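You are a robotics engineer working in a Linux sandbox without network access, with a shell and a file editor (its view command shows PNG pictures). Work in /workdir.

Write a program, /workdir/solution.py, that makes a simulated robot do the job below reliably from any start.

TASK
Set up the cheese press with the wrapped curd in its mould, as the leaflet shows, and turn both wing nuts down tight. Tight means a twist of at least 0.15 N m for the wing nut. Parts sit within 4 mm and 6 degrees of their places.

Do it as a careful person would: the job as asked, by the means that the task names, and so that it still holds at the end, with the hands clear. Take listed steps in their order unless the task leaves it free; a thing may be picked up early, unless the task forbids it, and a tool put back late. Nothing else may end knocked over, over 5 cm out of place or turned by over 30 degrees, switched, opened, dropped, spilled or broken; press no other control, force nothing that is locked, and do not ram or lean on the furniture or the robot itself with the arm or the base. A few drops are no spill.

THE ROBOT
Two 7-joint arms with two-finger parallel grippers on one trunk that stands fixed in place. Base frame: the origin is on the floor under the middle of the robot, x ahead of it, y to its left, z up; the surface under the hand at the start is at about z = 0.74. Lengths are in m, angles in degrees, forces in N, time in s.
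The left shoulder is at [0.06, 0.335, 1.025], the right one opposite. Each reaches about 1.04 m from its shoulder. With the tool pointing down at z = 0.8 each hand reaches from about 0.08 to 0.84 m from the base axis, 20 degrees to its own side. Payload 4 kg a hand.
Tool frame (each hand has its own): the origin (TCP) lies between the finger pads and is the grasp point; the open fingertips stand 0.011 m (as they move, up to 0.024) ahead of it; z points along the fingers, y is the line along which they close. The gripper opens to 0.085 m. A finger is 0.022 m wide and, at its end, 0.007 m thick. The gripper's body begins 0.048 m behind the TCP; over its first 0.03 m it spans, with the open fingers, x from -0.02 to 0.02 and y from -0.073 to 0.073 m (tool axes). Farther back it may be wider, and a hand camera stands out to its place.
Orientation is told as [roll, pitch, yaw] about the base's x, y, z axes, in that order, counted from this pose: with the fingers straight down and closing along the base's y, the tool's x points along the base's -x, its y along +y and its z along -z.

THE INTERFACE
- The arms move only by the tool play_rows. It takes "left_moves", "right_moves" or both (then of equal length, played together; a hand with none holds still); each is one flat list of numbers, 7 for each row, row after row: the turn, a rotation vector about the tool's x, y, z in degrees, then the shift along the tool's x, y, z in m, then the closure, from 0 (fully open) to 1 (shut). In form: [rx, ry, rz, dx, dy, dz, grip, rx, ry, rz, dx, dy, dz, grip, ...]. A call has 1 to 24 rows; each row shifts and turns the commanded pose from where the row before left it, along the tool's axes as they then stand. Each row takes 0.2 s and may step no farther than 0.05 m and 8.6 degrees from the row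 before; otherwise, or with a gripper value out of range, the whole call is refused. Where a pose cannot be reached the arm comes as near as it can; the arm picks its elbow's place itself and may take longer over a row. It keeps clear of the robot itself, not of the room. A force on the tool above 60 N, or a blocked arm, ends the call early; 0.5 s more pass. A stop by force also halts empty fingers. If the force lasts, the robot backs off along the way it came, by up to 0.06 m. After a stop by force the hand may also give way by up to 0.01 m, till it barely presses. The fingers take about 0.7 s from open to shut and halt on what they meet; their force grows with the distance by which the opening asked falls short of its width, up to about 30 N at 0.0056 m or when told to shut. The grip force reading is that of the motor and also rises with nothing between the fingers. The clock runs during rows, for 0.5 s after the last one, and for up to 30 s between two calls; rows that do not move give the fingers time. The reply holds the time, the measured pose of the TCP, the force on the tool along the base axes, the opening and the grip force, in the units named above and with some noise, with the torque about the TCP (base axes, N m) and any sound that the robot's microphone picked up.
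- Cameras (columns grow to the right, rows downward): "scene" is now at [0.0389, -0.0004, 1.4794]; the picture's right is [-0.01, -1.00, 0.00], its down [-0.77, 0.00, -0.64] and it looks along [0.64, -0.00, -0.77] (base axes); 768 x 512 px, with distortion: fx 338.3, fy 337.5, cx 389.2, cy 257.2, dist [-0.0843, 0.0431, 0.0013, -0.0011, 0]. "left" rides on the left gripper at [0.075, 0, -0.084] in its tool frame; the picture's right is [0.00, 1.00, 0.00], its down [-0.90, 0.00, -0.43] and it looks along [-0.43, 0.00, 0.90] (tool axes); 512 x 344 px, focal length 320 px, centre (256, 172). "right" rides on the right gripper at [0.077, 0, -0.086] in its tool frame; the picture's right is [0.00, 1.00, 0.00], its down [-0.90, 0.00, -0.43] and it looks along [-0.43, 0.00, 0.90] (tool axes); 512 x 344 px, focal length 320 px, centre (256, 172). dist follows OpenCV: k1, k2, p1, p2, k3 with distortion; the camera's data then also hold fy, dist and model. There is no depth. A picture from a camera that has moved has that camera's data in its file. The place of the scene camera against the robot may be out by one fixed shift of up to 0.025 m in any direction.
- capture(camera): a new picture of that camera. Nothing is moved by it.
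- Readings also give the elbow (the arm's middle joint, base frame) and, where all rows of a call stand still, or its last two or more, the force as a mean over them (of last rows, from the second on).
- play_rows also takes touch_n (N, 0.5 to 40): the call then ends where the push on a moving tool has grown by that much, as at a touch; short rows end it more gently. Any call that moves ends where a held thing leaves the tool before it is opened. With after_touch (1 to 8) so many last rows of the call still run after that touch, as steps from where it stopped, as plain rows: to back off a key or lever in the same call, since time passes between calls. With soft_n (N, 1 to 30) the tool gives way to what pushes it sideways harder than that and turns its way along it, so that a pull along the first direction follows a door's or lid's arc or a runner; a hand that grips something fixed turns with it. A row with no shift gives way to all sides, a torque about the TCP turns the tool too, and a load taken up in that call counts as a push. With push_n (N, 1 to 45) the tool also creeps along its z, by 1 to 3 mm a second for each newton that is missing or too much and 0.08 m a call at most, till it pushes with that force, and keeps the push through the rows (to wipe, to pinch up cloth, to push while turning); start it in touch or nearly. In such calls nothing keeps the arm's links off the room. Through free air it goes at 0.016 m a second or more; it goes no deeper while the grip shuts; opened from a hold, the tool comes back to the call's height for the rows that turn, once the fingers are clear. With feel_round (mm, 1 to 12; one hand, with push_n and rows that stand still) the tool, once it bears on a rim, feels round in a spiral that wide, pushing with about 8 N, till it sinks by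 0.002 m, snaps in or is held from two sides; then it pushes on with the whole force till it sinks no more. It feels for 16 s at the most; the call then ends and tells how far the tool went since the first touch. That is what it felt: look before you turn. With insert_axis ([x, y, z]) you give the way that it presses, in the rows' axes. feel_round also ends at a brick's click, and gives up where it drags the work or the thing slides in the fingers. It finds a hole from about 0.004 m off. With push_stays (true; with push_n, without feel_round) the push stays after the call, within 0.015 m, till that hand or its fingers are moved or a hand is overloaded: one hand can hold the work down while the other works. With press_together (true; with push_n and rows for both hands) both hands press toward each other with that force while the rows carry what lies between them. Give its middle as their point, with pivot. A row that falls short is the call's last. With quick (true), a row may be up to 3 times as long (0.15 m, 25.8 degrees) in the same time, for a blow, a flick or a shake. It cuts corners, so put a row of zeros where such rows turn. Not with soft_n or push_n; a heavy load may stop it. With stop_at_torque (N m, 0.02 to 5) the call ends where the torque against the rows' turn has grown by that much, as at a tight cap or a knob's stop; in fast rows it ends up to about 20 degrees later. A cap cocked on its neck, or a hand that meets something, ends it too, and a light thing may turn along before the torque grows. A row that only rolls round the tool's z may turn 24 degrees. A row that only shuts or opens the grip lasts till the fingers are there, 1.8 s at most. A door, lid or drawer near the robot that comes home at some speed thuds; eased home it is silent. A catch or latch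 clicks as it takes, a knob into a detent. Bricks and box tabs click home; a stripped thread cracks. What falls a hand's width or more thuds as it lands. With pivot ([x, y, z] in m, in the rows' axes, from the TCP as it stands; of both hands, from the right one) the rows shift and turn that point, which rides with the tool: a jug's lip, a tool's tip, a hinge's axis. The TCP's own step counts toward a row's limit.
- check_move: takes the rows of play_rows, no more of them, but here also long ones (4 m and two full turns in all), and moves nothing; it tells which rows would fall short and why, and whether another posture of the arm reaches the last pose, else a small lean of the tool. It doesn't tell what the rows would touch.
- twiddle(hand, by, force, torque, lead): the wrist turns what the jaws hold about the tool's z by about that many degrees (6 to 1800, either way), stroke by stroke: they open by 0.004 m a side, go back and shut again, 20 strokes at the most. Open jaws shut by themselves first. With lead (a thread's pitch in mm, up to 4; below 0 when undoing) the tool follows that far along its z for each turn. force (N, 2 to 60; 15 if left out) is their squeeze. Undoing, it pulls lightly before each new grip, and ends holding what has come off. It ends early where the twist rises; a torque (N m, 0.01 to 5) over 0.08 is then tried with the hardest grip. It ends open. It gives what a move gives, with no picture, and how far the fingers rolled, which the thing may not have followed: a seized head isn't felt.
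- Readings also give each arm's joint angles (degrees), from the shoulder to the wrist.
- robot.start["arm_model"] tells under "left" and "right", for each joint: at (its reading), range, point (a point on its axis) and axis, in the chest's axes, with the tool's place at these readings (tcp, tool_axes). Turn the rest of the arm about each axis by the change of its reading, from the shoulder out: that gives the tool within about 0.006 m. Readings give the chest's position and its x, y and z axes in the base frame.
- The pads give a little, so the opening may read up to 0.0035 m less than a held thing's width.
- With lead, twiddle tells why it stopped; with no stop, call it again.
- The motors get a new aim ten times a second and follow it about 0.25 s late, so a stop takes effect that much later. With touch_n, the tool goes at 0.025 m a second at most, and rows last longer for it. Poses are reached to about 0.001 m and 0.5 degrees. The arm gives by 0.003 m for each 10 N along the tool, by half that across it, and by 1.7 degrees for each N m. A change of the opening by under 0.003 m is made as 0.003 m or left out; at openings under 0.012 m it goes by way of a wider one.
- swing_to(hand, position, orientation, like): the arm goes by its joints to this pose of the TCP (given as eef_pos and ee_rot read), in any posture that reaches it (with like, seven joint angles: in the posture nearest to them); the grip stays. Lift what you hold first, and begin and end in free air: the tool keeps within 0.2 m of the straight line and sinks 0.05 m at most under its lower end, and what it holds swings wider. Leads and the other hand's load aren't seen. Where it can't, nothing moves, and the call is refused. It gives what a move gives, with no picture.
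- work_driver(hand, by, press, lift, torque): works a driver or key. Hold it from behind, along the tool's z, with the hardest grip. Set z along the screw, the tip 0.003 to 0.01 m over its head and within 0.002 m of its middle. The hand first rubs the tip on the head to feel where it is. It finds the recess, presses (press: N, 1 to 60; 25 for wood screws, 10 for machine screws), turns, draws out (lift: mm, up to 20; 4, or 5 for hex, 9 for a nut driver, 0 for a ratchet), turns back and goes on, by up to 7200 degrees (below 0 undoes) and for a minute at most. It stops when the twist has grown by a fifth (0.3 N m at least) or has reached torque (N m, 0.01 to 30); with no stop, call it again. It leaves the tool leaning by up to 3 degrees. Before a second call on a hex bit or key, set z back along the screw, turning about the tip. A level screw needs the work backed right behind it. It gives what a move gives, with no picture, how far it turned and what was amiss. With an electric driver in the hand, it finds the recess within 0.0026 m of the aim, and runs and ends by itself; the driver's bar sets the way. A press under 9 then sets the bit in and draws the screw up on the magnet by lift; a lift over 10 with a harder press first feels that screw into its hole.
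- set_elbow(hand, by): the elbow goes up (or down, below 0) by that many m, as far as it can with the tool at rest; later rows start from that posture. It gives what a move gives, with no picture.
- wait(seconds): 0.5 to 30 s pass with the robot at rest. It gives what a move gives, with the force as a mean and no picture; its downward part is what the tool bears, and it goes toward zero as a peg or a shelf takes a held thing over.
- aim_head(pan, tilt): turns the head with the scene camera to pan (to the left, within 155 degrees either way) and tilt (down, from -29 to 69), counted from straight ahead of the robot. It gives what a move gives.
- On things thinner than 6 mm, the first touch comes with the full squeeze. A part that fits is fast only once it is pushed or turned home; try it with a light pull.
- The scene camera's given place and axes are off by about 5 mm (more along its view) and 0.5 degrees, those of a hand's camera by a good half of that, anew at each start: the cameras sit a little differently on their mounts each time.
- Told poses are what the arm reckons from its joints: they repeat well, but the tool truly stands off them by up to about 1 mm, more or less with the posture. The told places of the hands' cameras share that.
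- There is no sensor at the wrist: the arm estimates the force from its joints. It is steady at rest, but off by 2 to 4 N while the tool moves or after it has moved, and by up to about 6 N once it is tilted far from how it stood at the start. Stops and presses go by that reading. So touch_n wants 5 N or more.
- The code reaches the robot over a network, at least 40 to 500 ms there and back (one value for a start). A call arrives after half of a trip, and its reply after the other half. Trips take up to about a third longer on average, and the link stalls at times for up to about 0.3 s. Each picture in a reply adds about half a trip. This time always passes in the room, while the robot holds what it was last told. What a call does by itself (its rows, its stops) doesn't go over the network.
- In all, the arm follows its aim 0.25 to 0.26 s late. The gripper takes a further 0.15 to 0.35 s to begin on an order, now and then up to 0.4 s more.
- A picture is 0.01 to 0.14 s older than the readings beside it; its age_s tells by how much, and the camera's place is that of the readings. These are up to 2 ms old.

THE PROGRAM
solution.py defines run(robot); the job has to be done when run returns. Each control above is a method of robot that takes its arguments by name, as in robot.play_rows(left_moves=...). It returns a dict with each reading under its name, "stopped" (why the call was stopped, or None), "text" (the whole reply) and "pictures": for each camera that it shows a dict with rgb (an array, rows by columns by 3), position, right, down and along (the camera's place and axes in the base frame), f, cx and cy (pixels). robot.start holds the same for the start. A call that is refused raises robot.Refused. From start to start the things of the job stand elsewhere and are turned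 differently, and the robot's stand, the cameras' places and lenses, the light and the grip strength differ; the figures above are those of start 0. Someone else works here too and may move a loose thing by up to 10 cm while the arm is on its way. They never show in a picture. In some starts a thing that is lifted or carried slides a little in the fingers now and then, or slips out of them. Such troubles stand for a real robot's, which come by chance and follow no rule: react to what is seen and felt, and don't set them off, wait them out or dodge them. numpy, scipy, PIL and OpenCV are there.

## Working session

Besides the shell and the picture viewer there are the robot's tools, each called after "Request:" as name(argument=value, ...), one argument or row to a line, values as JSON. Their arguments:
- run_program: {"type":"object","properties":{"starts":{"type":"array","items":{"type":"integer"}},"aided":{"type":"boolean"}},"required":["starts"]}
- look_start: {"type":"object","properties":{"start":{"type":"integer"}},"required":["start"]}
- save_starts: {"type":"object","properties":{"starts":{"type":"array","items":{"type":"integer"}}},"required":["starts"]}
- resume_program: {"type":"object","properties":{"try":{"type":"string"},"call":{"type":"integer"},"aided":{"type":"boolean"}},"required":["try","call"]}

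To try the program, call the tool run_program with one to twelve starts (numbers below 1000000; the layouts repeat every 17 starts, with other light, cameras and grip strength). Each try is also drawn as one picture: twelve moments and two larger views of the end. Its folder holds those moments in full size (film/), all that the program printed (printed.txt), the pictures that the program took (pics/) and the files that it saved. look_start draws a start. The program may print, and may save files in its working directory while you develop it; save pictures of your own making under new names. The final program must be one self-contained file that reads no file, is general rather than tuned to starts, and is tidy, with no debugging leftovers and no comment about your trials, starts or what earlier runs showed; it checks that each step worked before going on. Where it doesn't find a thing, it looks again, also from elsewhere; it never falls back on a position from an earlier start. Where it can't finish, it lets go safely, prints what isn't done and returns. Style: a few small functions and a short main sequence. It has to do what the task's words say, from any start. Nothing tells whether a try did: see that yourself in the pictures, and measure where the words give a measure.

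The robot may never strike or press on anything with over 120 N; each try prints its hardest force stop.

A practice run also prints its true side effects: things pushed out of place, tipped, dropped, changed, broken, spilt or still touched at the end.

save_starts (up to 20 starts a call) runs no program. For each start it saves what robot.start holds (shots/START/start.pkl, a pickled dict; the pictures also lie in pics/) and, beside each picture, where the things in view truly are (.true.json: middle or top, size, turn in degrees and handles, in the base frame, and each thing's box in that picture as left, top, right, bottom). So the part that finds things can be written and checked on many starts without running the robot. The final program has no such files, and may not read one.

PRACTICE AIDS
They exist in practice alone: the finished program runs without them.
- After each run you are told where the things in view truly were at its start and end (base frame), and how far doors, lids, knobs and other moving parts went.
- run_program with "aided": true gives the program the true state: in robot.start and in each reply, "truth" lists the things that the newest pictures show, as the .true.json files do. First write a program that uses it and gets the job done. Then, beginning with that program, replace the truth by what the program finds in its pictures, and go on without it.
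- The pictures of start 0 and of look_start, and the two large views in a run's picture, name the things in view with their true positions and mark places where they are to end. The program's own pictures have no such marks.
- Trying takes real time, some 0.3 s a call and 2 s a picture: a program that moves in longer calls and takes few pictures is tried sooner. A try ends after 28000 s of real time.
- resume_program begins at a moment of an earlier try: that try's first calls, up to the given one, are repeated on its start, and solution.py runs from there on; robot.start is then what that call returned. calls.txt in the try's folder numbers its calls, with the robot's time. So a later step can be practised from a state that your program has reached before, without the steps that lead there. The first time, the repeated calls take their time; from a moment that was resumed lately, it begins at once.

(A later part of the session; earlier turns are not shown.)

```bash
cd /workdir; cat src/e_arm.py src/f_bench.py
```

```text
# ---------------------------------------------------------------- the arms

EASY_POSTURE = np.array([0, 45, -40, 90, 35, 60, 0.0])
JOINT_LIMITS = np.array([(-160, 160), (5, 115), (-160, 160), (15, 140), (-160, 160), (15, 110), (-150, 150)])


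class Arm:
    """An arm with its gripper, its camera and the part that it holds."""

    def __init__(self, robot, side):
        self.robot, self.side, self.name = robot, side, 'left' if side > 0 else 'right'
        model = robot.start['arm_model'][self.name]
        chest = pose(robot.start['chest position'], np.transpose(robot.start['chest axes']))
        self.zero, self.pivots = np.array(model['at']), apply(chest, model['point'])
        self.axes = unit(np.array(model['axis']) @ chest[:3, :3].T)
        self.tool = chest @ pose(model['tcp'], np.transpose(model['tool_axes']))
        self.lens, self.wood, self.opening, self.wall = np.eye(4), np.zeros(2), OPEN, 0.52
        self.load = self.hold = self.grip = None
        self.note(robot.start)
        self.mount = apply(inverse(self.T), robot.start['pictures'][self.name]['position'])

    def note(self, reply):
        """Takes the readings from a reply; returns why its call was stopped, if it was."""
        keys = 'eef_pos', 'ee_rot', 'gripper_width', 'gripper_force', 'joint angles', 'elbow'
        position, angles, self.width, self.squeeze, self.joints, self.elbow = (reply[f'{self.name}_{k}'] for k in keys)
        self.T = pose(position, Rotation.from_euler('xyz', angles, degrees=True).as_matrix() @ DOWN)
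        if self.load:
            self.load.T = self.T @ self.hold
        return reply['stopped']

    def chain(self, joints):
        """The joints' points and axes, and the tool's pose."""
        T, points, axes = np.eye(4), [], []
        spins = Rotation.from_rotvec(self.axes * (joints - self.zero)[:, None], degrees=True).as_matrix()
        for pivot, axis, spin in zip(self.pivots, self.axes, spins):
            points.append(apply(T, pivot))
            axes.append(T[:3, :3] @ axis)
            T = T @ pose(pivot - spin @ pivot, spin)
        return np.array(points), np.array(axes), T @ self.tool

    def posture(self, T):
        """Joint angles for a tool pose with the elbow up and out, and by how much they miss it."""
        joints = EASY_POSTURE.copy()
        for _ in range(20):
            points, axes, tool = self.chain(joints)
            miss = np.r_[T[:3, 3] - tool[:3, 3], 0.3 * np.radians(swing_between(tool[:3, 2], T[:3, 2]))]
            if length(miss) < MM:
                break
            rates = np.hstack([np.cross(axes, tool[:3, 3] - points), 0.3 * axes]) * (np.arange(7) != 2)[:, None]
            change = np.degrees(np.linalg.solve(rates @ rates.T + 1e-4 * np.eye(7), rates @ miss))
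            joints += change * min(1, 25 / np.abs(change).max())
        joints[6] = wrap(joints[6] + self.side * turn_of(inverse(tool) @ T)[2])
        return joints, length(miss)

    def strain(self, T):
        """A cost for coming near the joints' limits."""
        joints, miss = self.posture(T)
        spare = np.minimum(joints - JOINT_LIMITS[:, 0], JOINT_LIMITS[:, 1] - joints)
        return np.inf if miss > MM or spare.min() < 0 else np.maximum(20 - spare, 0).sum()

    def wound(self, T=None):
        """How far the wrist is rolled clockwise from the middle of its range, now or at a pose."""
        return self.side * (self.joints if T is None else self.posture(T)[0])[6]

    def route(self, start, end, stride):
        """Poses along a straight way, rolling the way round that the wrist's range allows."""
        shift, swing = end[:3, 3] - start[:3, 3], swing_between(start[:3, 2], end[:3, 2])
        roll = turn_of(inverse(moved(start, spin=swing)) @ end)[2]
        if length(shift) > 0.05 or np.hypot(roll, length(swing)) > 5:
            roll += 360 * round((self.wound(end) - self.wound() - roll) / 360)
        count = int(max(length(shift) / stride, np.hypot(length(swing), roll) / 8)) + 1
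        return [moved(start, k * shift, k * swing) @ turn(k * roll * Z) for k in np.linspace(0, 1, count + 1)]

    def moves(self, poses):
        steps = [inverse(a) @ b for a, b in zip(poses, poses[1:])]
        rows = [[*turn_of(step), *step[:3, 3], 1 - self.opening / OPEN] for step in steps]
        return {f'{self.name}_moves': np.ravel(rows).tolist()}

    def play(self, poses, **options):
        """Moves through the poses, with the elbow kept off the wall on the left; returns why it stopped early."""
        while len(poses) > 1:
            if self.elbow[1] > self.wall - 0.13:
                self.note(self.robot.set_elbow(hand=self.name, by=0.2))
            count = int(np.clip((self.wall - 0.08 - self.elbow[1]) / 0.02, 2, 24))
            if stopped := self.note(self.robot.play_rows(**self.moves(poses[:count + 1]), **options)):
                return stopped
            poses = poses[count:]

    def go(self, T, within=2 * MM):
        """Moves straight to a pose through free air."""
        for _ in range(3):
            miss = inverse(self.T) @ T
            if length(miss[:3, 3]) + 0.08 * np.radians(length(turn_of(miss))) < within:
                return
            poses = self.route(self.T, T, 0.03)
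            if len(poses) > 3 and 'fall short' in self.robot.check_move(**self.moves(thinned(poses)))['text']:
                raise Trouble('a pose is out of reach')
            if stopped := self.play(poses):
                raise Trouble(stopped)
        if length(self.T[:3, 3] - T[:3, 3]) > 4 * MM:
            raise Trouble('the hand did not arrive')

    def lower(self, T, touch=6):
        """Creeps to a pose or till the hand meets something; returns how far above the pose it ends."""
        while True:
            start = self.T[2, 3]
            stopped = self.play(self.route(self.T, T, 3 * MM), touch_n=touch)
            above, progress = self.T[2, 3] - T[2, 3], start - self.T[2, 3]
            if not stopped or above < 4 * MM or progress < 2.5 * MM:
                return above

    def twist(self, angle, lead=0.0, **options):
        """Rolls the hand clockwise and advances it by a thread's lead for each turn."""
        angles = np.linspace(0, angle, int(abs(angle) / 8.4) + 2)
        return self.play([self.T @ pose(a / 360 * lead * Z) @ turn(a * Z) for a in angles], **options)

    def jaw(self, opening):
        if opening != self.opening:
            self.opening = opening
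            if self.play([self.T, self.T]):
                self.play([self.T, self.T])

    def holds(self):
        return abs(self.width - self.grip.width) < min(4 * MM, 0.7 * self.grip.width)

    def clasp(self, grip):
        """Shuts the fingers, a little further each time if a soft thing gives way; tells whether they hold it."""
        self.grip = grip
        for extra in (0, 0.6 * MM, 1.2 * MM) if grip.squeeze else [0]:
            self.jaw(min(grip.loose, grip.wide))
            self.jaw(grip.squeeze - extra)
            self.settle()
            if self.holds() and self.squeeze > 1:
                return True
        return False

    def home(self):
        return hand_down((0.52, min(0.4 * self.side, self.wall - 0.15), 1.03), 180)

    def awkward(self):
        return np.abs(self.posture(self.T)[0] - self.joints)[:6].max() > 60

    def unfold(self):
        """Lifts the hand and swings the arm by its joints into the easy posture."""
        self.play(self.route(self.T, raised(self.T, 1.03), 0.03))
        T = moved(self.home(), 0.03 * Z, -90 * self.side * Z)
        angles = Rotation.from_matrix(T[:3, :3] @ DOWN).as_euler('xyz', degrees=True)
        self.note(self.robot.swing_to(hand=self.name, position=T[:3, 3].tolist(), orientation=angles.tolist(),
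                                      like=self.posture(T)[0].tolist()))

    def settle(self):
        self.note(self.robot.wait(seconds=0.5))

    def look(self):
        self.settle()
        return View(self.robot.capture(camera=self.name)['pictures'][self.name], self)


def thinned(poses):
    """No more of the poses than one call takes."""
    return [poses[round(i)] for i in np.linspace(0, len(poses) - 1, min(len(poses), 25))]


# ---------------------------------------------------------------- the work bench

TABLE_Z = 0.74
TABLE_CORNERS = np.array([(0.2, -0.6), (0.98, 0.6)])
CAMERA_AXIS = np.array([-0.43, 0, 0.9])

# Where the hand must not go, from the board, and how far that may lie back: the leaflet behind the board,
# other things beyond its right end and the wall beyond its left.
FENCES = [(Prism([(-350, 145, 0), (-350, 225, 280), (-350, 500, 280), (-350, 500, 0)], (700, 0, 0)), 0.16 * Y),
          (box(400, 800, -200, 500, 0, 110), 0.12 * X), (box(-800, -570, -500, 500, 0, 600), -0.02 * X)]


def cheapest(options, surcharge, budget=np.inf):
    """The best of (cost, option) pairs once a surcharge that is slow to work out is added, with its total."""
    choice = None
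    for cost, option in sorted(options, key=lambda pair: pair[0]):
        if cost >= budget:
            break
        cost += surcharge(option)
        if cost < budget:
            budget, choice = cost, option
    return budget, choice


def around(part, margin):
    """The corners of a square about a part."""
    return part.centre[:2] + (part.radius + margin) * np.array([[-1], [1]])


class Bench:
    """What is known of the board, the parts and the press so far, and the arm that is at work."""

    def __init__(self, robot):
        self.arms = {side: Arm(robot, side) for side in SIDES}
        self.arm, self.board = self.arms[1], Part('board')
        self.fences = {Body([solid], 30): give for solid, give in FENCES}
        self.nuts = [Part('nut', side * ROD_X) for side in SIDES]
        self.parts = [*map(Part, ('base', 'dish', 'mould', 'curd', 'follower', 'block', 'bar')), *self.nuts]
        table = Body([box(0, 1500, -1000, 1000, -50, 0)], 60, pose(TABLE_Z * Z))
        self.scene = [self.board, table, *self.fences, *self.parts]
        self.base, self.press, self.tight, self.overview = self.parts[0], [], [], []
        self.chance, self.mishaps = np.random.default_rng(0), (Trouble, robot.Refused)

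    def seat(self, part, height):
        """The pose in which a part is centred on its place in the press, at a height over the base's foot."""
        T = self.base.T @ pose([part.offset, 0, height])
        for support in self.press:
            if part.kind in ROUND and support.kind in ('dish', 'mould', 'follower') and support is not part:
                T[:2, 3] = support.T[:2, 3]
        return T

    def height(self, part):
        return part.T[2, 3] - self.base.T[2, 3]

    # Moving about

    def room(self, T, opening, spare=None):
        """The least gap from the hand at T, and from its load, to everything else."""
        arm = self.arm
        moving = [gripper(opening).at(T)] + ([arm.load.at(T @ arm.hold)] if arm.load else [])
        return min(a.gap(b) for a in moving for b in self.scene if b not in (spare, arm.load))

    def travel(self, T):
        """Goes up, across and down to a pose, no higher than it takes to clear what stands in the way."""
        arm = self.arm
        for z in np.arange(min(arm.T[2, 3], T[2, 3]), 1.2, 0.01):
            way = arm.route(raised(arm.T, z), raised(T, z), 0.015)
            if all(self.room(step, arm.opening) > 0.012 for step in way):
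                break
        else:
            raise Trouble('the way is blocked')
        for stop in (way[0], way[-1], T):
            arm.go(stop)

    def park(self):
        arm = self.arm
        try:
            self.travel(arm.home())
        except Trouble:
            arm.unfold()
            self.travel(arm.home())
        arm.jaw(OPEN)

    def use(self, side):
        """Changes to the arm on that side, and has it take its own measure of the press."""
        if self.arm.side != side:
            self.park()
            self.arm = self.arms[side]
            if self.press:
                self.check_press()

    # Looking

    def survey(self):
        """Looks over the table with both hands' cameras and finds the loose parts."""
        self.overview = []
        for side in (self.arm.side, -self.arm.side):
            self.arm, views = self.arms[side], []
            for y, pitch in ((0.34, 7), (0.34, 25), (0.17, 25), (0.17, 7), (0, 7), (0, 25)):
                self.travel(hand_down((0.52, side * y, 1.32), 180, pitch) @ pose(0.31 * Z))
                self.arm.jaw(OPEN)
                views.append(self.arm.look())
            fit([], views, freedom(0, 0), arms=[self.arm])
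            self.arm.wood = np.median([view.wood for view in views], 0)
            self.overview += views
            self.park()
        self.find_all()
        if self.press:
            self.check_press()

    def find_all(self):
        board = self.board
        if search(board, [TABLE_Z], self.overview, [TABLE_CORNERS], [], 0.1) <= board.seen:
            raise Trouble('the parts board was not found')
        fit([board], self.overview, freedom(2, (0, 0, 0.3)), arms=list(self.arms.values()))
        board.T = board.resting(spun_like(upright(board.T), turn(-90 * Z), 180), TABLE_Z)
        self.arms[1].wall = board.T[1, 3] + 0.6
        self.set_fences()
        loose = sorted((part for part in self.parts if part not in self.press), key=lambda part: -part.radius)
        for done, part in enumerate(loose, 1):
            known = [body for body in self.scene if body not in loose[done:]]
            areas = [around(part, 0.1)] * (part.T[2, 3] > 0) + [TABLE_CORNERS]
            self.seek(part, TABLE_Z + MM * np.array([4, 19]), self.overview, areas, known, 0.15)
        self.set_fences()

    def seek(self, part, floors, views, areas, scene, doubt):
        """Searches for a part, also behind the fences if it is not plainly seen; tells whether it was seen."""
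        quality = search(part, floors, views, areas, scene, doubt)
        if quality < part.seen + doubt:
            quality = search(part, floors, views, areas, [body for body in scene if body not in self.fences], doubt)
        return quality > part.seen

    def set_fences(self):
        """Sets each fence as near the board as the parts allow."""
        for fence, give in self.fences.items():
            for share in np.linspace(0, 1, 17):
                fence.T = self.board.T @ pose(share * give)
                if min(fence.gap(part) for part in self.parts) > 0.005:
                    break

    def look_at(self, body, yaws):
        """Close pictures of a body's place, with the hand turned to each of the yaws."""
        arm, views = self.arm, []
        outward = unit(np.cross(body.centre - arm.pivots[1], Z))
        for yaw in sorted(yaws, reverse=arm.wound() < 0):
            options = []
            for slant, back in itertools.product((0, 15, -15, 30, -30, 45), (0, 0.04, 0.08)):
                T = turn(slant * outward) @ hand_down((0, 0, 0), arm.side * yaw)
                eye = arm.mount + (0.15 + 0.9 * body.radius + back) * CAMERA_AXIS
                options.append((abs(slant) + 500 * back, pose(body.centre) @ T @ pose(-eye)))
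            _, T = cheapest(options, lambda T: arm.strain(T) if self.room(T, OPEN) > 0.02 else np.inf)
            if T is not None:
                self.travel(T)
                arm.jaw(OPEN)
                views.append(arm.look())
        if not views:
            raise Trouble(f'the {body.kind} is out of sight')
        return views

    def locate(self, part):
        """Measures a loose part from close by, following it where it has been moved."""
        floors = {TABLE_Z + MM * z for z in (0, 9, 19, 28, *HEIGHTS.get(part.kind, ())[:2])}
        for _ in range(3):
            aim = part.centre
            views = self.look_at(part, np.array([30, 120, 210]) + self.chance.uniform(-10, 10))
            if not self.seek(part, floors, views, [around(part, 0.02), around(part, 0.12)], self.scene, 0.25):
                break
            self.set_fences()
            if length(part.centre - aim) < 0.03:
                fit([self.board], views, freedom((2, 2, 0), (0, 0, 0.2)), self.scene)
                return
        raise Trouble(f'the {part.kind} was not found')

    def check_press(self):
        """Measures the press from all round, and with it the camera; returns the views."""
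        base, arm = self.base, self.arm
        for least in (0.6, 0.45):
            lens, views = arm.lens, self.look_at(base, (10, 85, 160, 235))
            if (fit(self.press, views, freedom((5, 5, 2), (0, 0, 2)), self.scene) > 0.3
                    and fit([base], views, freedom(2, (0, 0, 0.5)), self.scene, [arm]) > least):
                for part in self.press[1:]:
                    last = part.T
                    if fit([part], views, freedom(1.5, 1), self.scene) < 0.5:
                        part.T = last
                return views
            arm.lens, last = lens, base.T
            self.locate(base)
            base.T = base.resting(spun_like(upright(base.T), last, 180), TABLE_Z)
            for part in self.press[1:]:
                part.T = base.T @ inverse(last) @ part.T
        raise Trouble('the press was not found')

    def follow_press(self, view, motions=freedom((0.7, 0.7, 0), (0, 0, 0.25))):
        if fit(self.press, [view], motions, self.scene) < 0.3:
            raise Trouble('the press is no longer where it was')

    def check_hold(self, view):
        """Measures how the load lies in the fingers, where it may have slid."""
        arm, load = self.arm, self.arm.load
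        motions = freedom((3, 1, 3), (2, 5, 2), arm.T[:3, :3])
        trials = [(load.T, scale * motions, 0.015 * scale) for scale in (0.4, 1, 2.5)]
        if best_fit(load, view, trials, self.scene) < load.seen or not arm.holds():
            raise Trouble(f'the {load.kind} has slipped')
        arm.hold = inverse(arm.T) @ load.T
```

```bash
cd /workdir; cat src/g_plan.py src/h_job.py
```

```text
# ---------------------------------------------------------------- planning

def effort(bench, T, openings, part):
    """A cost for working at a pose: joints near their limits, fingers near other things."""
    cost = bench.arm.strain(T) + bench.arm.strain(moved(T, 0.05 * Z))
    for lift, wanted in ((3 * MM, 4 * MM), (12 * MM, 12 * MM)):
        if cost < np.inf:
            gap = min(bench.room(moved(T, lift * Z), opening, part) for opening in openings)
            cost += 60 * max(0, 1 - gap / wanted) if gap > 0.5 * MM else np.inf
    return cost + bench.chance.uniform(0, 3)


def plan(bench, part, grips, ends):
    """The easiest grip, with the tool's poses for taking the part and for leaving it at one of the ends."""
    least, way = np.inf, None
    for rank, grip in enumerate(grips):
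        for cost, tools in grip.tools(part.T):
            starts, cost = [(2 * lean(T), T) for T in tools], cost + 20 * rank
            taking, start = cheapest(starts, lambda T: np.inf if gripper(grip.wide).at(T).gap(part) < 0.5 * MM else
                                     effort(bench, T, (grip.wide, grip.width), part), least - cost)
            if start is not None:
                leaving, end = cheapest(ends(inverse(part.T) @ start),
                                        lambda T: effort(bench, T, (grip.loose, grip.width), part), least - cost - taking)
                if end is not None:
                    least, way = cost + taking + leaving, (grip, start, end)
    return way


def plan_shove(bench, part):
    """The tool's poses at the start and the end of a push with the shut fingers.

    The push is made low down, but near the top for the bar, which is to fall flat if it stands on its edge."""
    options, points, others = [], part.points(), [body for body in bench.scene if body is not part]
    foot, best = points[:, 2].min(), (24 if part.kind == 'bar' else 3) * MM
    halo = np.c_[points[:, :2] + 0.016 * unit((points - part.centre)[:, :2]), np.full(len(points), foot + 5 * MM)]
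    for yaw, height, side in itertools.product(heading(part.T[:, 0]) + np.arange(0, 360, 30), (3, 12, 24), SIDES):
        way, height = side * turn(yaw * Z)[:3, 0], height * MM
        back = ((part.centre - points) @ way).max() + 0.016
        start = hand_down((*(part.centre - back * way)[:2], foot + height + fingertip(0)), yaw)
        crowd = np.mean(np.min([other.distance(halo + 0.025 * way) for other in others], 0) < 0)
        options.append((300 * crowd + 3000 * (back + abs(height - best)), (start, moved(start, 0.03 * way + best / 3 * Z))))
    _, ends = cheapest(options, lambda ends: sum(effort(bench, moved(T, -2 * MM * Z), [0], part) for T in ends))
    if not ends:
        raise Trouble(f'the {part.kind} cannot be reached')
    return ends


def on_press(bench, part):
    """The ends that put a part in its place."""
    seat = bench.seat(part, HEIGHTS[part.kind][1] * MM)
    spins = [turn(spin * Z) for spin in range(0, 360, 180 if part.kind == 'bar' else 15)]
    return lambda tool: [(2 * lean(T), T) for T in (seat @ spin @ tool for spin in spins) if lean(T) < 35]


def on_board(bench, part):
    """The ends that leave a part on a free spot of the board.

    It is to stand upright if that can be done, else to lie so that the wrist can take it either way round."""
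    side = bench.arm.side
    spots = apply(bench.board.T, [(x, y, 9 * MM) for x in (-0.2, -0.12, 0, 0.12, 0.2) for y in (-0.08, 0, 0.06)])
    gaps = np.min([other.distance(points) for other in bench.parts if other is not part
                   for points in (spots, spots + 0.025 * Z)] + [bench.board.distance(spots + 0.015 * Z) * 10], 0)
    costs = 1000 * np.maximum(part.radius + 0.03 - gaps, 0) + 50 * length(spots - (0.52, 0.12 * side, 0.75))

    def ends(tool):
        for yaw, pitch in itertools.product(range(0, 360, 30), range(-75, 76, 15)):
            T = hand_down((0, 0, 0), yaw, pitch) @ inverse(tool)
            off, lying = abs(wrap(tilt(T), 90)), round(tilt(T) / 90) * (200 + abs(wrap(yaw - 45 * side, 180)))
            for i in np.argsort(costs)[:3] if off < 33 else ():
                rest = part.resting(moved(T, spots[i] - part.at(T).centre), spots[i, 2])
                yield costs[i] + 0.7 * abs(pitch) + 3 * off + lying, rest @ tool
    return ends


def near_robot(bench, base):
    """The ends that leave the base on bare table before the board."""
    spots = []
    for x, y in itertools.product(np.arange(-0.14, 0.15, 0.02), (-0.23, -0.245, -0.26, -0.275)):
        T = bench.board.T @ pose([x, y, 0])
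        gap = min(base.at(T).gap(other) for other in bench.parts[1:])
        cost = 300 * abs(T[1, 3] - 0.03) + 300 * abs(y + 0.26) + 2000 * max(0.05 - gap, 0)
        spots.append((cost, T))
    _, spot = cheapest(spots, lambda T: 300 * clutter(bench, T[:3, 3]))
    return lambda tool: [(lean(T), T) for T in (spot @ turn(spin * Z) @ tool for spin in HALF_TURNS)]


def clutter(bench, spot):
    """The share of the base's footprint round a spot that does not look like the table's wood."""
    _, hues = flat_maps(bench.overview, spot[:2] + np.outer(SIDES, (0.08, 0.12)), spot[2], [bench.base])
    return np.mean(length(hues) > 0.2)


# ---------------------------------------------------------------- handling

def pick(bench, part, grip, tool):
    """Takes a part, after a last look that it is still there, and lifts it clear."""
    arm = bench.arm
    arm.jaw(grip.wide)
    hover = raised(tool, part.points()[:, 2].max() + fingertip(grip.wide) + 0.018)
    bench.travel(hover)
    twin, others = part.at(part.T), [body for body in bench.scene if body is not part]
    if fit([twin], [arm.look()], freedom((3, 3, 0), 0), others) < part.seen or length(twin.centre - part.centre) > 3 * MM:
        raise Trouble(f'the {part.kind} is no longer where it was')
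    arm.go(hover, within=0.7 * MM)
    arm.lower(moved(tool, -6 * MM * grip.low * Z))
    if arm.T[2, 3] > tool[2, 3] + 4 * MM:
        raise Trouble(f'the fingers met something on the way to the {part.kind}')
    if not arm.clasp(grip):
        raise Trouble(f'the fingers missed the {part.kind}')
    arm.load, arm.hold = part, inverse(arm.T) @ part.T
    arm.play(arm.route(arm.T, moved(arm.T, 0.015 * Z), 4 * MM))
    bench.check_hold(arm.look())


def release(arm):
    arm.load = None
    arm.jaw(arm.grip.loose)


def put_down(bench, ends):
    """Carries the load to the easiest of the ends, if any is in reach, lowers it till it rests and lets go."""
    arm, load = bench.arm, bench.arm.load
    _, tool = cheapest(ends(inverse(arm.hold)), lambda T: effort(bench, T, (arm.grip.loose, arm.grip.width), load))
    if tool is None:
        tool = load.resting(load.T, TABLE_Z) @ inverse(arm.hold)
    else:
        bench.travel(moved(tool, 0.02 * Z))
    arm.lower(moved(tool, -0.008 * Z), touch=9 if load is bench.base else 6)
    release(arm)


def insert(bench, part, tool):
    """Centres the load over its place by sight, lowers it in and lets go."""
    arm = bench.arm
    _, low, entry = MM * np.array(HEIGHTS[part.kind])

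    def aim(height):
        return spun_like(bench.seat(part, height), part.T, 180 if part.kind == 'bar' else 1) @ inverse(arm.hold)

    bench.travel(moved(tool, (entry - low + 0.014) * Z))
    for attempt in range(4):
        for _ in range(2):
            view = arm.look()
            bench.check_hold(view)
            bench.follow_press(view)
            aside = np.append(bench.chance.normal(0, 0.3 * MM * attempt, 2), 0)
            arm.go(moved(aim(entry + 0.006), aside), within=0.5 * MM)
        if arm.lower(moved(arm.T, (low - 0.002 - bench.height(part)) * Z)) < (6 + 2 * attempt) * MM:
            return release(arm)
        arm.go(raised(arm.T, aim(entry + 0.008)[2, 3]))
    raise Trouble(f'the {part.kind} does not go into its place')


def shove(bench, part):
    """Pushes a part that cannot be gripped where it lies a little way towards more room."""
    arm, (start, end) = bench.arm, plan_shove(bench, part)
    arm.jaw(0)
    bench.travel(raised(start, part.points()[:, 2].max() + fingertip(0) + 0.015))
    if arm.lower(start) < 4 * MM:
        arm.play(arm.route(arm.T, moved(arm.T, end[:3, 3] - start[:3, 3]), 3 * MM), touch_n=8)


def let_go(bench):
    """Leaves what the hand still holds on a free spot, and takes the hand out of the way."""
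    arm = bench.arm
    if arm.load and arm.holds():
        put_down(bench, (near_robot if arm.load is bench.base else on_board)(bench, arm.load))
    elif arm.grip and arm.opening < arm.grip.loose:
        release(arm)
    bench.park()


# ---------------------------------------------------------------- the wing nuts

PITCH, WIDE_OF_WINGS = 1.25 * MM, 52 * MM


def straddle(bench, nut):
    """Measures a nut on its rod and sets the open fingers beside its wings; returns how far it is from the bar."""
    arm = bench.arm
    arm.jaw(WIDE_OF_WINGS)
    above = hand_down(bench.seat(nut, 0.21)[:3, 3], 0)
    bench.travel(above @ turn(-arm.wound(above) * Z))
    view = arm.look()
    nut.T = bench.seat(nut, bench.height(nut))
    bench.follow_press(view)
    trials = [(nut.T @ turn(yaw * Z), freedom((0, 0, 2), (0, 0, 8)), 0) for yaw in range(0, 180, 20)]
    if best_fit(nut, view, trials, bench.scene) < nut.seen:
        raise Trouble('a nut is not on its rod')
    tool = spun_like(hand_down(bench.seat(nut, 170.5 * MM)[:3, 3], heading(nut.T[:, 0])), arm.T, 180)
    arm.go(raised(tool, arm.T[2, 3]), within=0.5 * MM)
    if arm.lower(tool) > 3 * MM:
        raise Trouble('the fingers met something on the way to a nut')
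    return bench.height(nut) - HEIGHTS['nut'][0] * MM


def take_hub(arm):
    """Shuts the fingers on the corners of a nut's hub.

    Returns the width under which the nut has resisted so hard that the fingers have slipped on to the flats."""
    if not arm.clasp(GRIPS['nut'][0]):
        raise Trouble('the fingers missed a nut')
    return arm.width - 0.7 * MM


def stroke(arm, nut, angle):
    """Turns the nut between the fingers clockwise by up to that angle; returns how far the hand turned."""
    if arm.wound() > 80:
        arm.jaw(WIDE_OF_WINGS)
        arm.twist(-180, PITCH)
        arm.jaw(0)
    before = arm.T
    arm.twist(min(angle, 105 - arm.wound()), PITCH, stop_at_torque=0.45)
    if not arm.holds():
        raise Trouble('the fingers lost a nut')
    turned = turn_of(inverse(before) @ arm.T)[2]
    nut.T = moved(nut.T, -PITCH * turned / 360 * Z, -turned * Z)
    return turned


def run_down(bench, attempt, nut):
    """Spins a nut down till it is just short of the bar."""
    bench.use(-1 if bench.base.T[1, 3] > 0 else 1)
    arm = bench.arm
    for _ in range(4):
        angle = 360 * (straddle(bench, nut) - 0.8 * MM) / PITCH
        if angle < 270:
            return
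        flats = take_hub(arm)
        while angle > 30 and arm.width > flats:
            angle -= max(stroke(arm, nut, min(angle, 92)), 10)
    raise Trouble('a nut does not run down its rod')


def tighten(bench, attempt, nut):
    """Turns a nut in small steps till it has resisted hard for eight of them or takes the whole press along."""
    bench.use(-1 if bench.base.T[1, 3] > 0 else 1)
    arm, base = bench.arm, bench.base
    bearing = heading(base.T[:, 0])
    straddle(bench, nut)
    flats, hard_steps = take_hub(arm), 0
    about_rod = np.r_[np.radians(np.cross(Z, base.centre - nut.centre)), Z]

    def tight(drag):
        return hard_steps == 8 or wrap(bearing - heading(base.T[:, 0])) > drag

    for _ in range(90):
        hard_steps += arm.width < flats
        stroke(arm, nut, 10 if hard_steps else 16)
        bench.follow_press(arm.look(), np.c_[3 * about_rod, freedom((1, 1, 0), 0)])
        if tight(drag=2.5):
            break
    arm.jaw(WIDE_OF_WINGS)
    bench.check_press()
    if not tight(drag=1.5):
        raise Trouble('a nut is not tight')
    bench.tight.append(nut)


# ---------------------------------------------------------------- the job

def seated(bench, part):
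    low, high, _ = MM * np.array(HEIGHTS[part.kind])
    x, y, z = apply(inverse(bench.base.T), part.T[:3, 3])
    top = high if part.kind == 'nut' else low
    return np.hypot(x - part.offset, y) < 4 * MM and low - 3 * MM < z < top + 3 * MM and tilt(part.T) < 6


def side_of(bench, part, attempt):
    return 1 if part.T[1, 3] + bench.chance.normal(0, 0.04 * attempt) > 0 else -1


def look_round(bench, attempt):
    for bench.arm in bench.arms.values():
        if bench.arm.awkward():
            bench.arm.unfold()
        bench.park()
    bench.survey()


def place_base(bench, attempt):
    """Sets the base down before the board, and once more if it swung aside in the fingers."""
    base = bench.base
    bench.press = []
    bench.use(side_of(bench, base, attempt))
    bench.locate(base)
    ends = near_robot(bench, base)
    way = plan(bench, base, GRIPS['base'], ends)
    if not way:
        raise Trouble('the base cannot be reached')
    pick(bench, base, *way[:2])
    put_down(bench, ends)
    base.T = base.resting(upright(base.T), TABLE_Z)
    bench.press, meant = [base], base.points()
    bench.check_press()
    if attempt < 3 and length(base.points() - meant).max() > 0.05:
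        raise Trouble('the base came down askew')


def put_on(bench, attempt, part):
    """Brings a part to its place; one that cannot be taken for that is first stood up on a free spot."""
    bench.use(side_of(bench, part, attempt))
    for _ in range(6):
        bench.locate(part)
        if seated(bench, part):
            break
        if way := plan(bench, part, GRIPS[part.kind][:1], on_press(bench, part)):
            pick(bench, part, *way[:2])
            insert(bench, part, way[2])
            if part.kind == 'curd':
                part.T = bench.seat(part, HEIGHTS['curd'][0] * MM)
            break
        ends = on_board(bench, part)
        if way := plan(bench, part, GRIPS[part.kind], ends):
            pick(bench, part, *way[:2])
            put_down(bench, ends)
        else:
            shove(bench, part)
    if refine(part, bench.check_press(), bench.scene) < part.seen or not seated(bench, part):
        raise Trouble(f'the {part.kind} is not in its place')
    bench.press.append(part)


def persist(bench, step, *what):
    """Does a step; after a mishap it frees the hand, looks over the table afresh and tries again."""
    for attempt in range(8):
        try:
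            if attempt:
                let_go(bench)
                bench.survey()
            return step(bench, attempt, *what)
        except bench.mishaps as mishap:
            print(f'Mishap: {mishap}')
    raise Trouble('a step failed again and again')


def report(bench):
    missing = [f'the {part.kind} is not in its place' for part in bench.parts[1:]
               if part not in bench.press or part.kind != 'curd' and not seated(bench, part)]
    missing += ['a nut is not tight' for nut in bench.nuts if nut not in bench.tight]
    print('Not done: ' + '; '.join(missing) if missing else 'The press is set up and both nuts are tight.')


def run(robot):
    bench = Bench(robot)
    with contextlib.suppress(*bench.mishaps):
        persist(bench, look_round)
        persist(bench, place_base)
        for part in bench.parts[1:]:
            persist(bench, put_on, part)
        for step, nut in itertools.product((run_down, tighten), bench.nuts):
            persist(bench, step, nut)
    with contextlib.suppress(*bench.mishaps):
        let_go(bench)
    report(bench)
```

```bash
cd /workdir; cat dev/tail.py dev/smoke.py dev/sub.py; cat dev/t17.py; cat dev/t21.py
```

```text
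# ---- dev wrapper
import pickle, time, traceback, builtins, os
np.set_printoptions(precision=4, suppress=True, linewidth=200)
class Dev:
    elbow = None; top = 0; calls = 0; clock = 0; truth = []; pics = []; bench = None; t0 = time.time(); states = {}; last = None; cpu = 0
def log(*a):
    with open('log.txt', 'a') as f: builtins.print(f'[{Dev.calls} {Dev.clock:.0f}s p{len(Dev.pics)}]', *a, file=f)
def print(*a):
    log('PRINT', *a); builtins.print(f'[{Dev.calls}]', *(str(x)[:150] for x in a))
class Spy:
    def __init__(s, robot): s._r = robot; s.start = robot.start; s.Refused = robot.Refused
    def __getattr__(s, name):
        def call(**kw):
            Dev.calls += 1
            r = getattr(s._r, name)(**kw); Dev.clock = r.get('clock', Dev.clock); Dev.last = r
            if name == 'wait': Dev.last_wait = r
            if name == 'set_elbow': log('ELBOW', kw['hand'], Dev.elbow, '->', r['left_elbow'], 'wall', round(Dev.bench.arms[1].wall, 3), r['left_joint angles'], r['left_eef_pos'])
            if 'left_elbow' in r: Dev.elbow = r['left_elbow']; Dev.top = max(Dev.top, Dev.elbow[1])
            if name == 'capture': Dev.truth = r.get('truth', [])
            if name == 'check_move' and 'fall short' in r['text']: log('SHORT', r['text'][:300])
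            odd = [l for l in r['text'].split('\n') if l and not any(k in l for k in ('_eef', '_ee_', '_contact', '_torque:', '_gripper', '_joint', '_elbow', 'chest', 'head pan', 'clock', 'allow', 'mean force', 'every row', 'picture'))]
            if odd and name not in ('capture', 'check_move'): log('   ', name, ' | '.join(odd).replace('the force on the tool changed by as much as was asked', 'touch').split('; the commanded')[0][:300])
            return r
        return call
def vs(part):
    ts = [t for t in Dev.truth if t['name'].split()[-1] == part.kind]
    s = f'{part.kind} {part.T[:3, 3]} tilt {tilt(part.T):.1f} yaw {heading(part.T[:2, 0]):.1f}'
    if ts:
        t = min(ts, key=lambda t: length(part.centre - t['centre']))
        s += f" ERR {np.round(1000 * (part.centre - t['centre']), 1)} foot {1000 * (part.points()[:, 2].min() - t['foot_top_z'][0]):.1f} true tilt {t['tilt']} yaw {t['yaw']}"
    return s
def hook(owner, name, after):
    f = owner[name] if isinstance(owner, dict) else getattr(owner, name)
    def g(*a, **k):
        t = time.process_time(); r = f(*a, **k); after(r, time.process_time() - t, *a, **k); return r
    g.__name__ = name
    owner.__setitem__(name, g) if isinstance(owner, dict) else setattr(owner, name, g)
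G = globals()
def state():
    b = Dev.bench
    return dict(poses=[p.T for p in b.scene], press=[b.parts.index(p) for p in b.press], side=b.arm.side, offsets=[p.offset for p in b.parts],
                lens={s: a.lens for s, a in b.arms.items()}, mount={s: a.mount for s, a in b.arms.items()}, wall=b.arms[1].wall, opening={s: a.opening for s, a in b.arms.items()}, wood={s: a.wood for s, a in b.arms.items()}, clock=Dev.clock, calls=Dev.calls)
def on_look(v, dt, arm):
    Dev.pics.append(dict(arm=arm.name, T=arm.T, width=arm.width, told=v.told, f=v.f, truth=Dev.truth, state=state(), load=arm.load and Dev.bench.parts.index(arm.load)))
hook(Arm, 'look', on_look)
hook(Bench, '__init__', lambda r, dt, b, robot: setattr(Dev, 'bench', b))
hook(G, 'search', lambda r, dt, part, *a, **k: log(f'search {r:.2f} n{len(a[3])} {dt:.0f}s', vs(part)))
def on_fit(r, dt, bodies, views, motions, scene=(), arms=()):
    if motions.shape[1] == 2 and motions[5].any() or len(bodies) == 1 and bodies[0] is Dev.bench.arm.load: return
    if arms or (bodies and Dev.bench.press and bodies[0] is Dev.bench.base and len(bodies) == len(Dev.bench.press)) or len(views) == 1:
        log(f'  fit {r:.2f} n{len(bodies)} v{len(views)}', vs(bodies[0]) if bodies else '', *(f'lens {a.name} {np.round(a.lens[:3, 3] * 1000, 1)} {np.round(turn_of(a.lens), 2)}' for a in arms))
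hook(G, 'fit', on_fit)
def on_press_check(views, dt, b):
    for p in b.press[1:]: log(f'  press {match([(v, p) for v in views], b.scene):.2f} rel {np.round(1000 * apply(inverse(b.base.T), p.T[:3, 3]), 1)}', vs(p))
hook(Bench, 'check_press', on_press_check)
hook(G, 'seated', lambda r, dt, b, p: log('seated', r, np.round(1000 * apply(inverse(b.base.T), p.T[:3, 3]), 1), vs(p)) if length(p.T[:2, 3] - b.base.T[:2, 3]) < 0.1 else None)
def on_plan(way, dt, b, part, grips, ends):
    log(f'plan {part.kind} {dt:.0f}s', b.arm.name, *(() if not way else (f'grip {GRIPS[part.kind].index(way[0])}', *(f'| {T[:3, 3]} lean {lean(T):.0f} q {np.round(b.arm.posture(T)[0])}' for T in way[1:]))))
hook(G, 'plan', on_plan)
def force(arm): return np.array(Dev.last.get(arm.name + '_contact_force', []))
hook(Arm, 'lower', lambda r, dt, arm, T, **k: log(f'lower ends {1000 * r:.1f} above; z {arm.T[2, 3]:.4f} F {force(arm)} q {np.round(arm.joints)}'))
hook(Arm, 'jaw', lambda r, dt, arm, o: log(f'jaw {o:.4f} width {arm.width:.4f} gf {Dev.last.get(arm.name + "_gripper_force")}') if o < 0.084 else None)
hook(Bench, 'check_hold', lambda r, dt, b, v: log(f'  hold {match([(v, b.arm.load)], b.scene):.2f}', vs(b.arm.load), np.round(1000 * b.arm.hold[:3, 3], 1), np.round(turn_of(b.arm.hold), 1), 'w', b.arm.width, 'gf', b.arm.squeeze))
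def tr(kind, near=None):
    ts = [t for t in Dev.truth if t['name'].split()[-1] == kind]
    return min(ts, key=lambda t: length(near - t['centre']) if near is not None else 0) if ts else dict(yaw=np.nan, centre=[np.nan] * 3, tilt=np.nan)
hook(G, 'straddle', lambda r, dt, b, nut: log(f'straddle gap {1000 * r:.2f} wound {b.arm.wound():.0f}', vs(nut), 'base', tr('base')['centre'], tr('base')['yaw'], 'bar tilt', tr('bar')['tilt']))
hook(G, 'stroke', lambda r, dt, arm, nut, a: log(f'stroke {r:.0f}/{a:.0f} wound {arm.wound():.0f} w {arm.width} T {arm.T[:3, 3]} F {force(arm)} Tz {Dev.last[arm.name + "_torque"][2]} q3 {arm.joints[2]} true nut {tr("nut", nut.centre)["yaw"]} base {tr("base")["yaw"]}'))
hook(Arm, 'unfold', lambda r, dt, arm: log('UNFOLD', arm.name, arm.joints))
hook(G, 'put_down', lambda r, dt, b, e: log('put_down', b.arm.T[:3, 3], f'lean {lean(b.arm.T):.0f}'))
hook(G, 'report', lambda r, dt, b: log('FINAL', *(f"{p.kind} {np.round(1000 * apply(inverse(b.base.T), p.T[:3, 3]), 1)}" for p in b.press[1:])))
hook(G, 'plan_shove', lambda r, dt, b, p: log('SHOVE', r[0][:3, 3], r[1][:3, 3]))
_persist = persist
def persist(bench, step, *what):
    Dev.states[Dev.calls] = state(); log('=====', step.__name__, *(getattr(w, 'kind', w) for w in what), 'real', round(time.time() - Dev.t0), 'cpu', round(time.process_time()))
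    pickle.dump(dict(pics=Dev.pics, states=Dev.states, start={k: v for k, v in bench.arm.robot.start.items() if k != 'pictures'}), open('dev.pkl', 'wb'))
    return _persist(bench, step, *what)
def restore(robot, path, calls):
    D = pickle.load(open(path, 'rb')); S = D['states'][calls]
    robot.start = {**D['start'], **robot.start, 'pictures': {n: dict(position=[0, 0, 0]) for n in ('left', 'right')}}; Dev.calls = calls
    b = Bench(robot)
    for p, T in zip(b.scene, S['poses']): p.T = T
    for p, o in zip(b.parts, S['offsets']): p.offset = o
    for s, a in b.arms.items(): a.lens, a.opening, a.wood = S['lens'][s], S['opening'][s], S['wood'][s]
    for s, a in b.arms.items(): a.mount = S['mount'][s]
    b.press, b.arm, b.arms[1].wall = [b.parts[i] for i in S['press']], b.arms[S['side']], S['wall']
    return b
_run = run
def run(robot):
    spy = Spy(robot)
    try: G.get('experiment', _run)(spy)
    except Exception:
        log(traceback.format_exc()); builtins.print(traceback.format_exc()[-600:])
    log('END elbow', Dev.top, 'real', round(time.time() - Dev.t0), 'cpu', round(time.process_time()))
    pickle.dump(dict(pics=Dev.pics, states=Dev.states, start={k: v for k, v in spy.start.items() if k != 'pictures'}), open('dev.pkl', 'wb'))
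"""Runs solution.py against a kinematic dummy with vision stubbed out: catches slips of the pen."""
import pickle, sys, os, types, time
os.makedirs('/tmp/smoke', exist_ok=True); os.chdir('/tmp/smoke'); os.path.exists('log.txt') and os.remove('log.txt')
layout = int(sys.argv[1]) if sys.argv[1:] else 0
exec(compile(open('/workdir/solution.py').read(), 'solution.py', 'exec'))
D = pickle.load(open(f'/workdir/data/survey_{layout}.pkl', 'rb')); POSES = pickle.load(open(f'/workdir/data/poses_{layout}.pkl', 'rb'))
class Dummy:
    Refused = KeyError
    def __init__(s):
        s.start = {'pictures': {n: dict(position=np.add(D['start'][n + '_eef_pos'], [-0.076, 0, 0.085])) for n in ('left', 'right')}, **D['start']}; s.arms = {n: Arm(s, k) for n, k in (('left', 1), ('right', -1))}; s.T = {n: a.T for n, a in s.arms.items()}; s.w = dict(left=OPEN, right=OPEN); s.n = 0; s.turned = 0
    def reply(s, **more):
        r = dict(stopped=None, text='every row is in reach', clock=s.n, truth=[]); s.n += 1
        for n, T in s.T.items():
            a = B[0].arms[s.arms[n].side]; g = a.grip
            w = max(s.w[n], g.width) if g and s.w[n] <= g.squeeze + 1e-4 else s.w[n]
            r.update({f'{n}_eef_pos': T[:3, 3], f'{n}_ee_rot': Rotation.from_matrix(T[:3, :3] @ DOWN).as_euler('xyz', degrees=True), f'{n}_gripper_width': w, f'{n}_gripper_force': 20, f'{n}_joint angles': a.posture(T)[0], f'{n}_elbow': a.chain(a.posture(T)[0])[0][3], f'{n}_contact_force': [0, 0, 0], f'{n}_torque': [0, 0, 0]})
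        return {**r, **more}
    def play_rows(s, **k):
        for n in s.T:
            rows = np.reshape(k.get(n + '_moves', []), (-1, 7)); assert len(rows) <= 24
            for row in rows:
                assert length(row[:3]) <= 8.6 and length(row[3:6]) <= .05 and 0 <= row[6] <= 1, row
                s.T[n] = s.T[n] @ pose(row[3:6], turn(row[:3])[:3, :3]); s.w[n] = OPEN * (1 - row[6])
        return s.reply()
    def twiddle(s, hand, by, **k):
        s.turned += 1; s.w[hand] = 0.028; s.T[hand] = s.T[hand] @ turn((by if s.turned < 4 else 5) * Z)
        return s.reply(text='stopped: the twist at the wrist rose to the torque asked for' * (s.turned > 3), **{'fingers rolled': by if s.turned < 4 else 5})
    def check_move(s, **k): return dict(text='every row is in reach')
    def wait(s, seconds): return s.reply()
    def set_elbow(s, hand, by): return s.reply()
    def swing_to(s, hand, position, orientation, like):
        s.T[hand] = pose(position, Rotation.from_euler('xyz', orientation, degrees=True).as_matrix() @ DOWN); return s.reply()
    def capture(s, camera): return dict(pictures={camera: D['log'][0]['pic']}, text='', truth=[])
B = []; _init = Bench.__init__
def init(b, r): _init(b, r); B.append(b)
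Bench.__init__ = init
def find_all(b):
    for p, T in zip(b.scene, POSES):
        if p not in b.press and p is not b.scene[1]: p.T = T
    b.set_fences(); b.arms[1].wall = b.board.T[1, 3] + 0.6
Bench.find_all = find_all
def fit(bodies, views, *a, **k): return 0.7
def match(*a): return 0.7
def refine(p, *a): return 0.7
def search(p, *a):
    if p.kind == 'nut' and p.T[2, 3] < .8: p.T = p.resting(p.T, .749)
    if p.kind == 'nut' and 8 < tilt(p.T) < 40: p.T = p.resting(upright(p.T), .749)
    return 0.7
_stroke = stroke
def stroke(arm, nut, a):
    r = _stroke(arm, nut, a); arm.grip.width = 0.0166 if B[0].height(nut) < 0.1421 else 0.018
    return r
_take = take_hub
def take_hub(arm): GRIPS['nut'][0].width = 0.018; return _take(arm)
def clutter(*a): return 0
t0 = time.time(); d = Dummy(); run(d); sys.stdout.write(f'done {d.n} {time.time() - t0:.0f}s\n')
def sub(f, *pairs):
    f='/workdir/src/'+f if '/' not in f else f
    s=open(f).read()
    for a,b in pairs:
        assert s.count(a)==1, (f,a,s.count(a))
        s=s.replace(a,b)
    open(f,'w').write(s)
def cut(f, a, b, new=''):
    f='/workdir/src/'+f if '/' not in f else f
    s=open(f).read(); i=s.index(a); j=s.index(b,i+1) if b else len(s)
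    open(f,'w').write(s[:i]+new+s[j:])
exec(open('/workdir/dev/lib.py').read())
def fakebench(i):
    arms, views, T, start = survey_cal(i,'pad')
    robot = types.SimpleNamespace(start=with_pics(start), Refused=KeyError)
    bench = Bench(robot); bench.overview = views
    for a in bench.arms.values(): a.lens=arms[a.name].lens
    for v in views: v.arm=bench.arms[1 if v.arm.name=='left' else -1]
    for a in bench.arms.values(): a.wood=np.median([v.wood for v in views if v.arm is a],0)
    f=f'/workdir/data/poses_{i}.pkl'
    if os.path.exists(f):
        for b,P in zip(bench.scene, pickle.load(open(f,'rb'))): b.T=P if b is not bench.scene[1] else b.T
    else:
        t0=time.time(); out=[]
        bench.find_all()
        for p in bench.parts:
            tt=min([t for t in T if t['kind']==p.kind], key=lambda t: length(p.centre-t['centre']))
            out.append(f"{p.kind[:3]} {match([(v,p) for v in views],bench.scene):.2f} {1000*length((p.centre-tt['centre'])[:2]):.0f}/{tilt(p.T)-tt['tilt']:.0f}")
        print(i,' | '.join(out), 'nuts apart %.3f'%length(bench.parts[-1].centre-bench.parts[-2].centre), round(time.time()-t0), flush=True)
        pickle.dump([b.T for b in bench.scene], open(f,'wb'))
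    return bench, T
if __name__=='__main__':
  for i in map(int, sys.argv[1:]): fakebench(i)
exec(open('/workdir/dev/t17.py').read().split("if __name__")[0])
def d(b,p,way,t0):
    if not way: return f'{p.kind}: NONE {time.time()-t0:.0f}s'
    g,s,e=way
    return f"{p.kind[:3]}{b.arm.name[0].upper()} g{GRIPS[p.kind].index(g)} l{lean(s):.0f}/{lean(e):.0f} e{effort(b,s,(g.wide,g.width),p):.0f}/{effort(b,e,(g.loose,g.width),p):.0f} {time.time()-t0:.0f}s"
for i in map(int, sys.argv[1:]):
    b,T=fakebench(i); out=[]
    b.arm=b.arms[side_of(b,b.base,0)]; t0=time.time()
    way=plan(b,b.base,GRIPS['base'],near_robot(b,b.base)); out.append(d(b,b.base,way,t0))
    b.base.T=upright(way[2]@inverse(way[1])@b.base.T); b.press=[b.base]; out.append(f'at {b.base.T[0,3]:.2f},{b.base.T[1,3]:.2f}')
    for p in b.parts[1:]:
        b.arm=b.arms[side_of(b,p,0)]
        for k in range(3):
            t0=time.time(); way=plan(b,p,GRIPS[p.kind][:1],on_press(b,p))
            if way: out.append(d(b,p,way,t0)); break
            way=plan(b,p,GRIPS[p.kind],on_board(b,p)); out.append('*'+d(b,p,way,t0))
            if not way: break
            p.T=way[2]@inverse(way[1])@p.T; out[-1]+=f' t{tilt(p.T):.0f}'
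            p.T=p.resting(moved(upright(p.T),spin=90*round(tilt(p.T)/90)*unit(swing_between(Z,p.T[:3,2]))),.749)
        p.T=b.seat(p,HEIGHTS[p.kind][0]*MM); b.press.append(p)
    print(i,' | '.join(out),flush=True)
```

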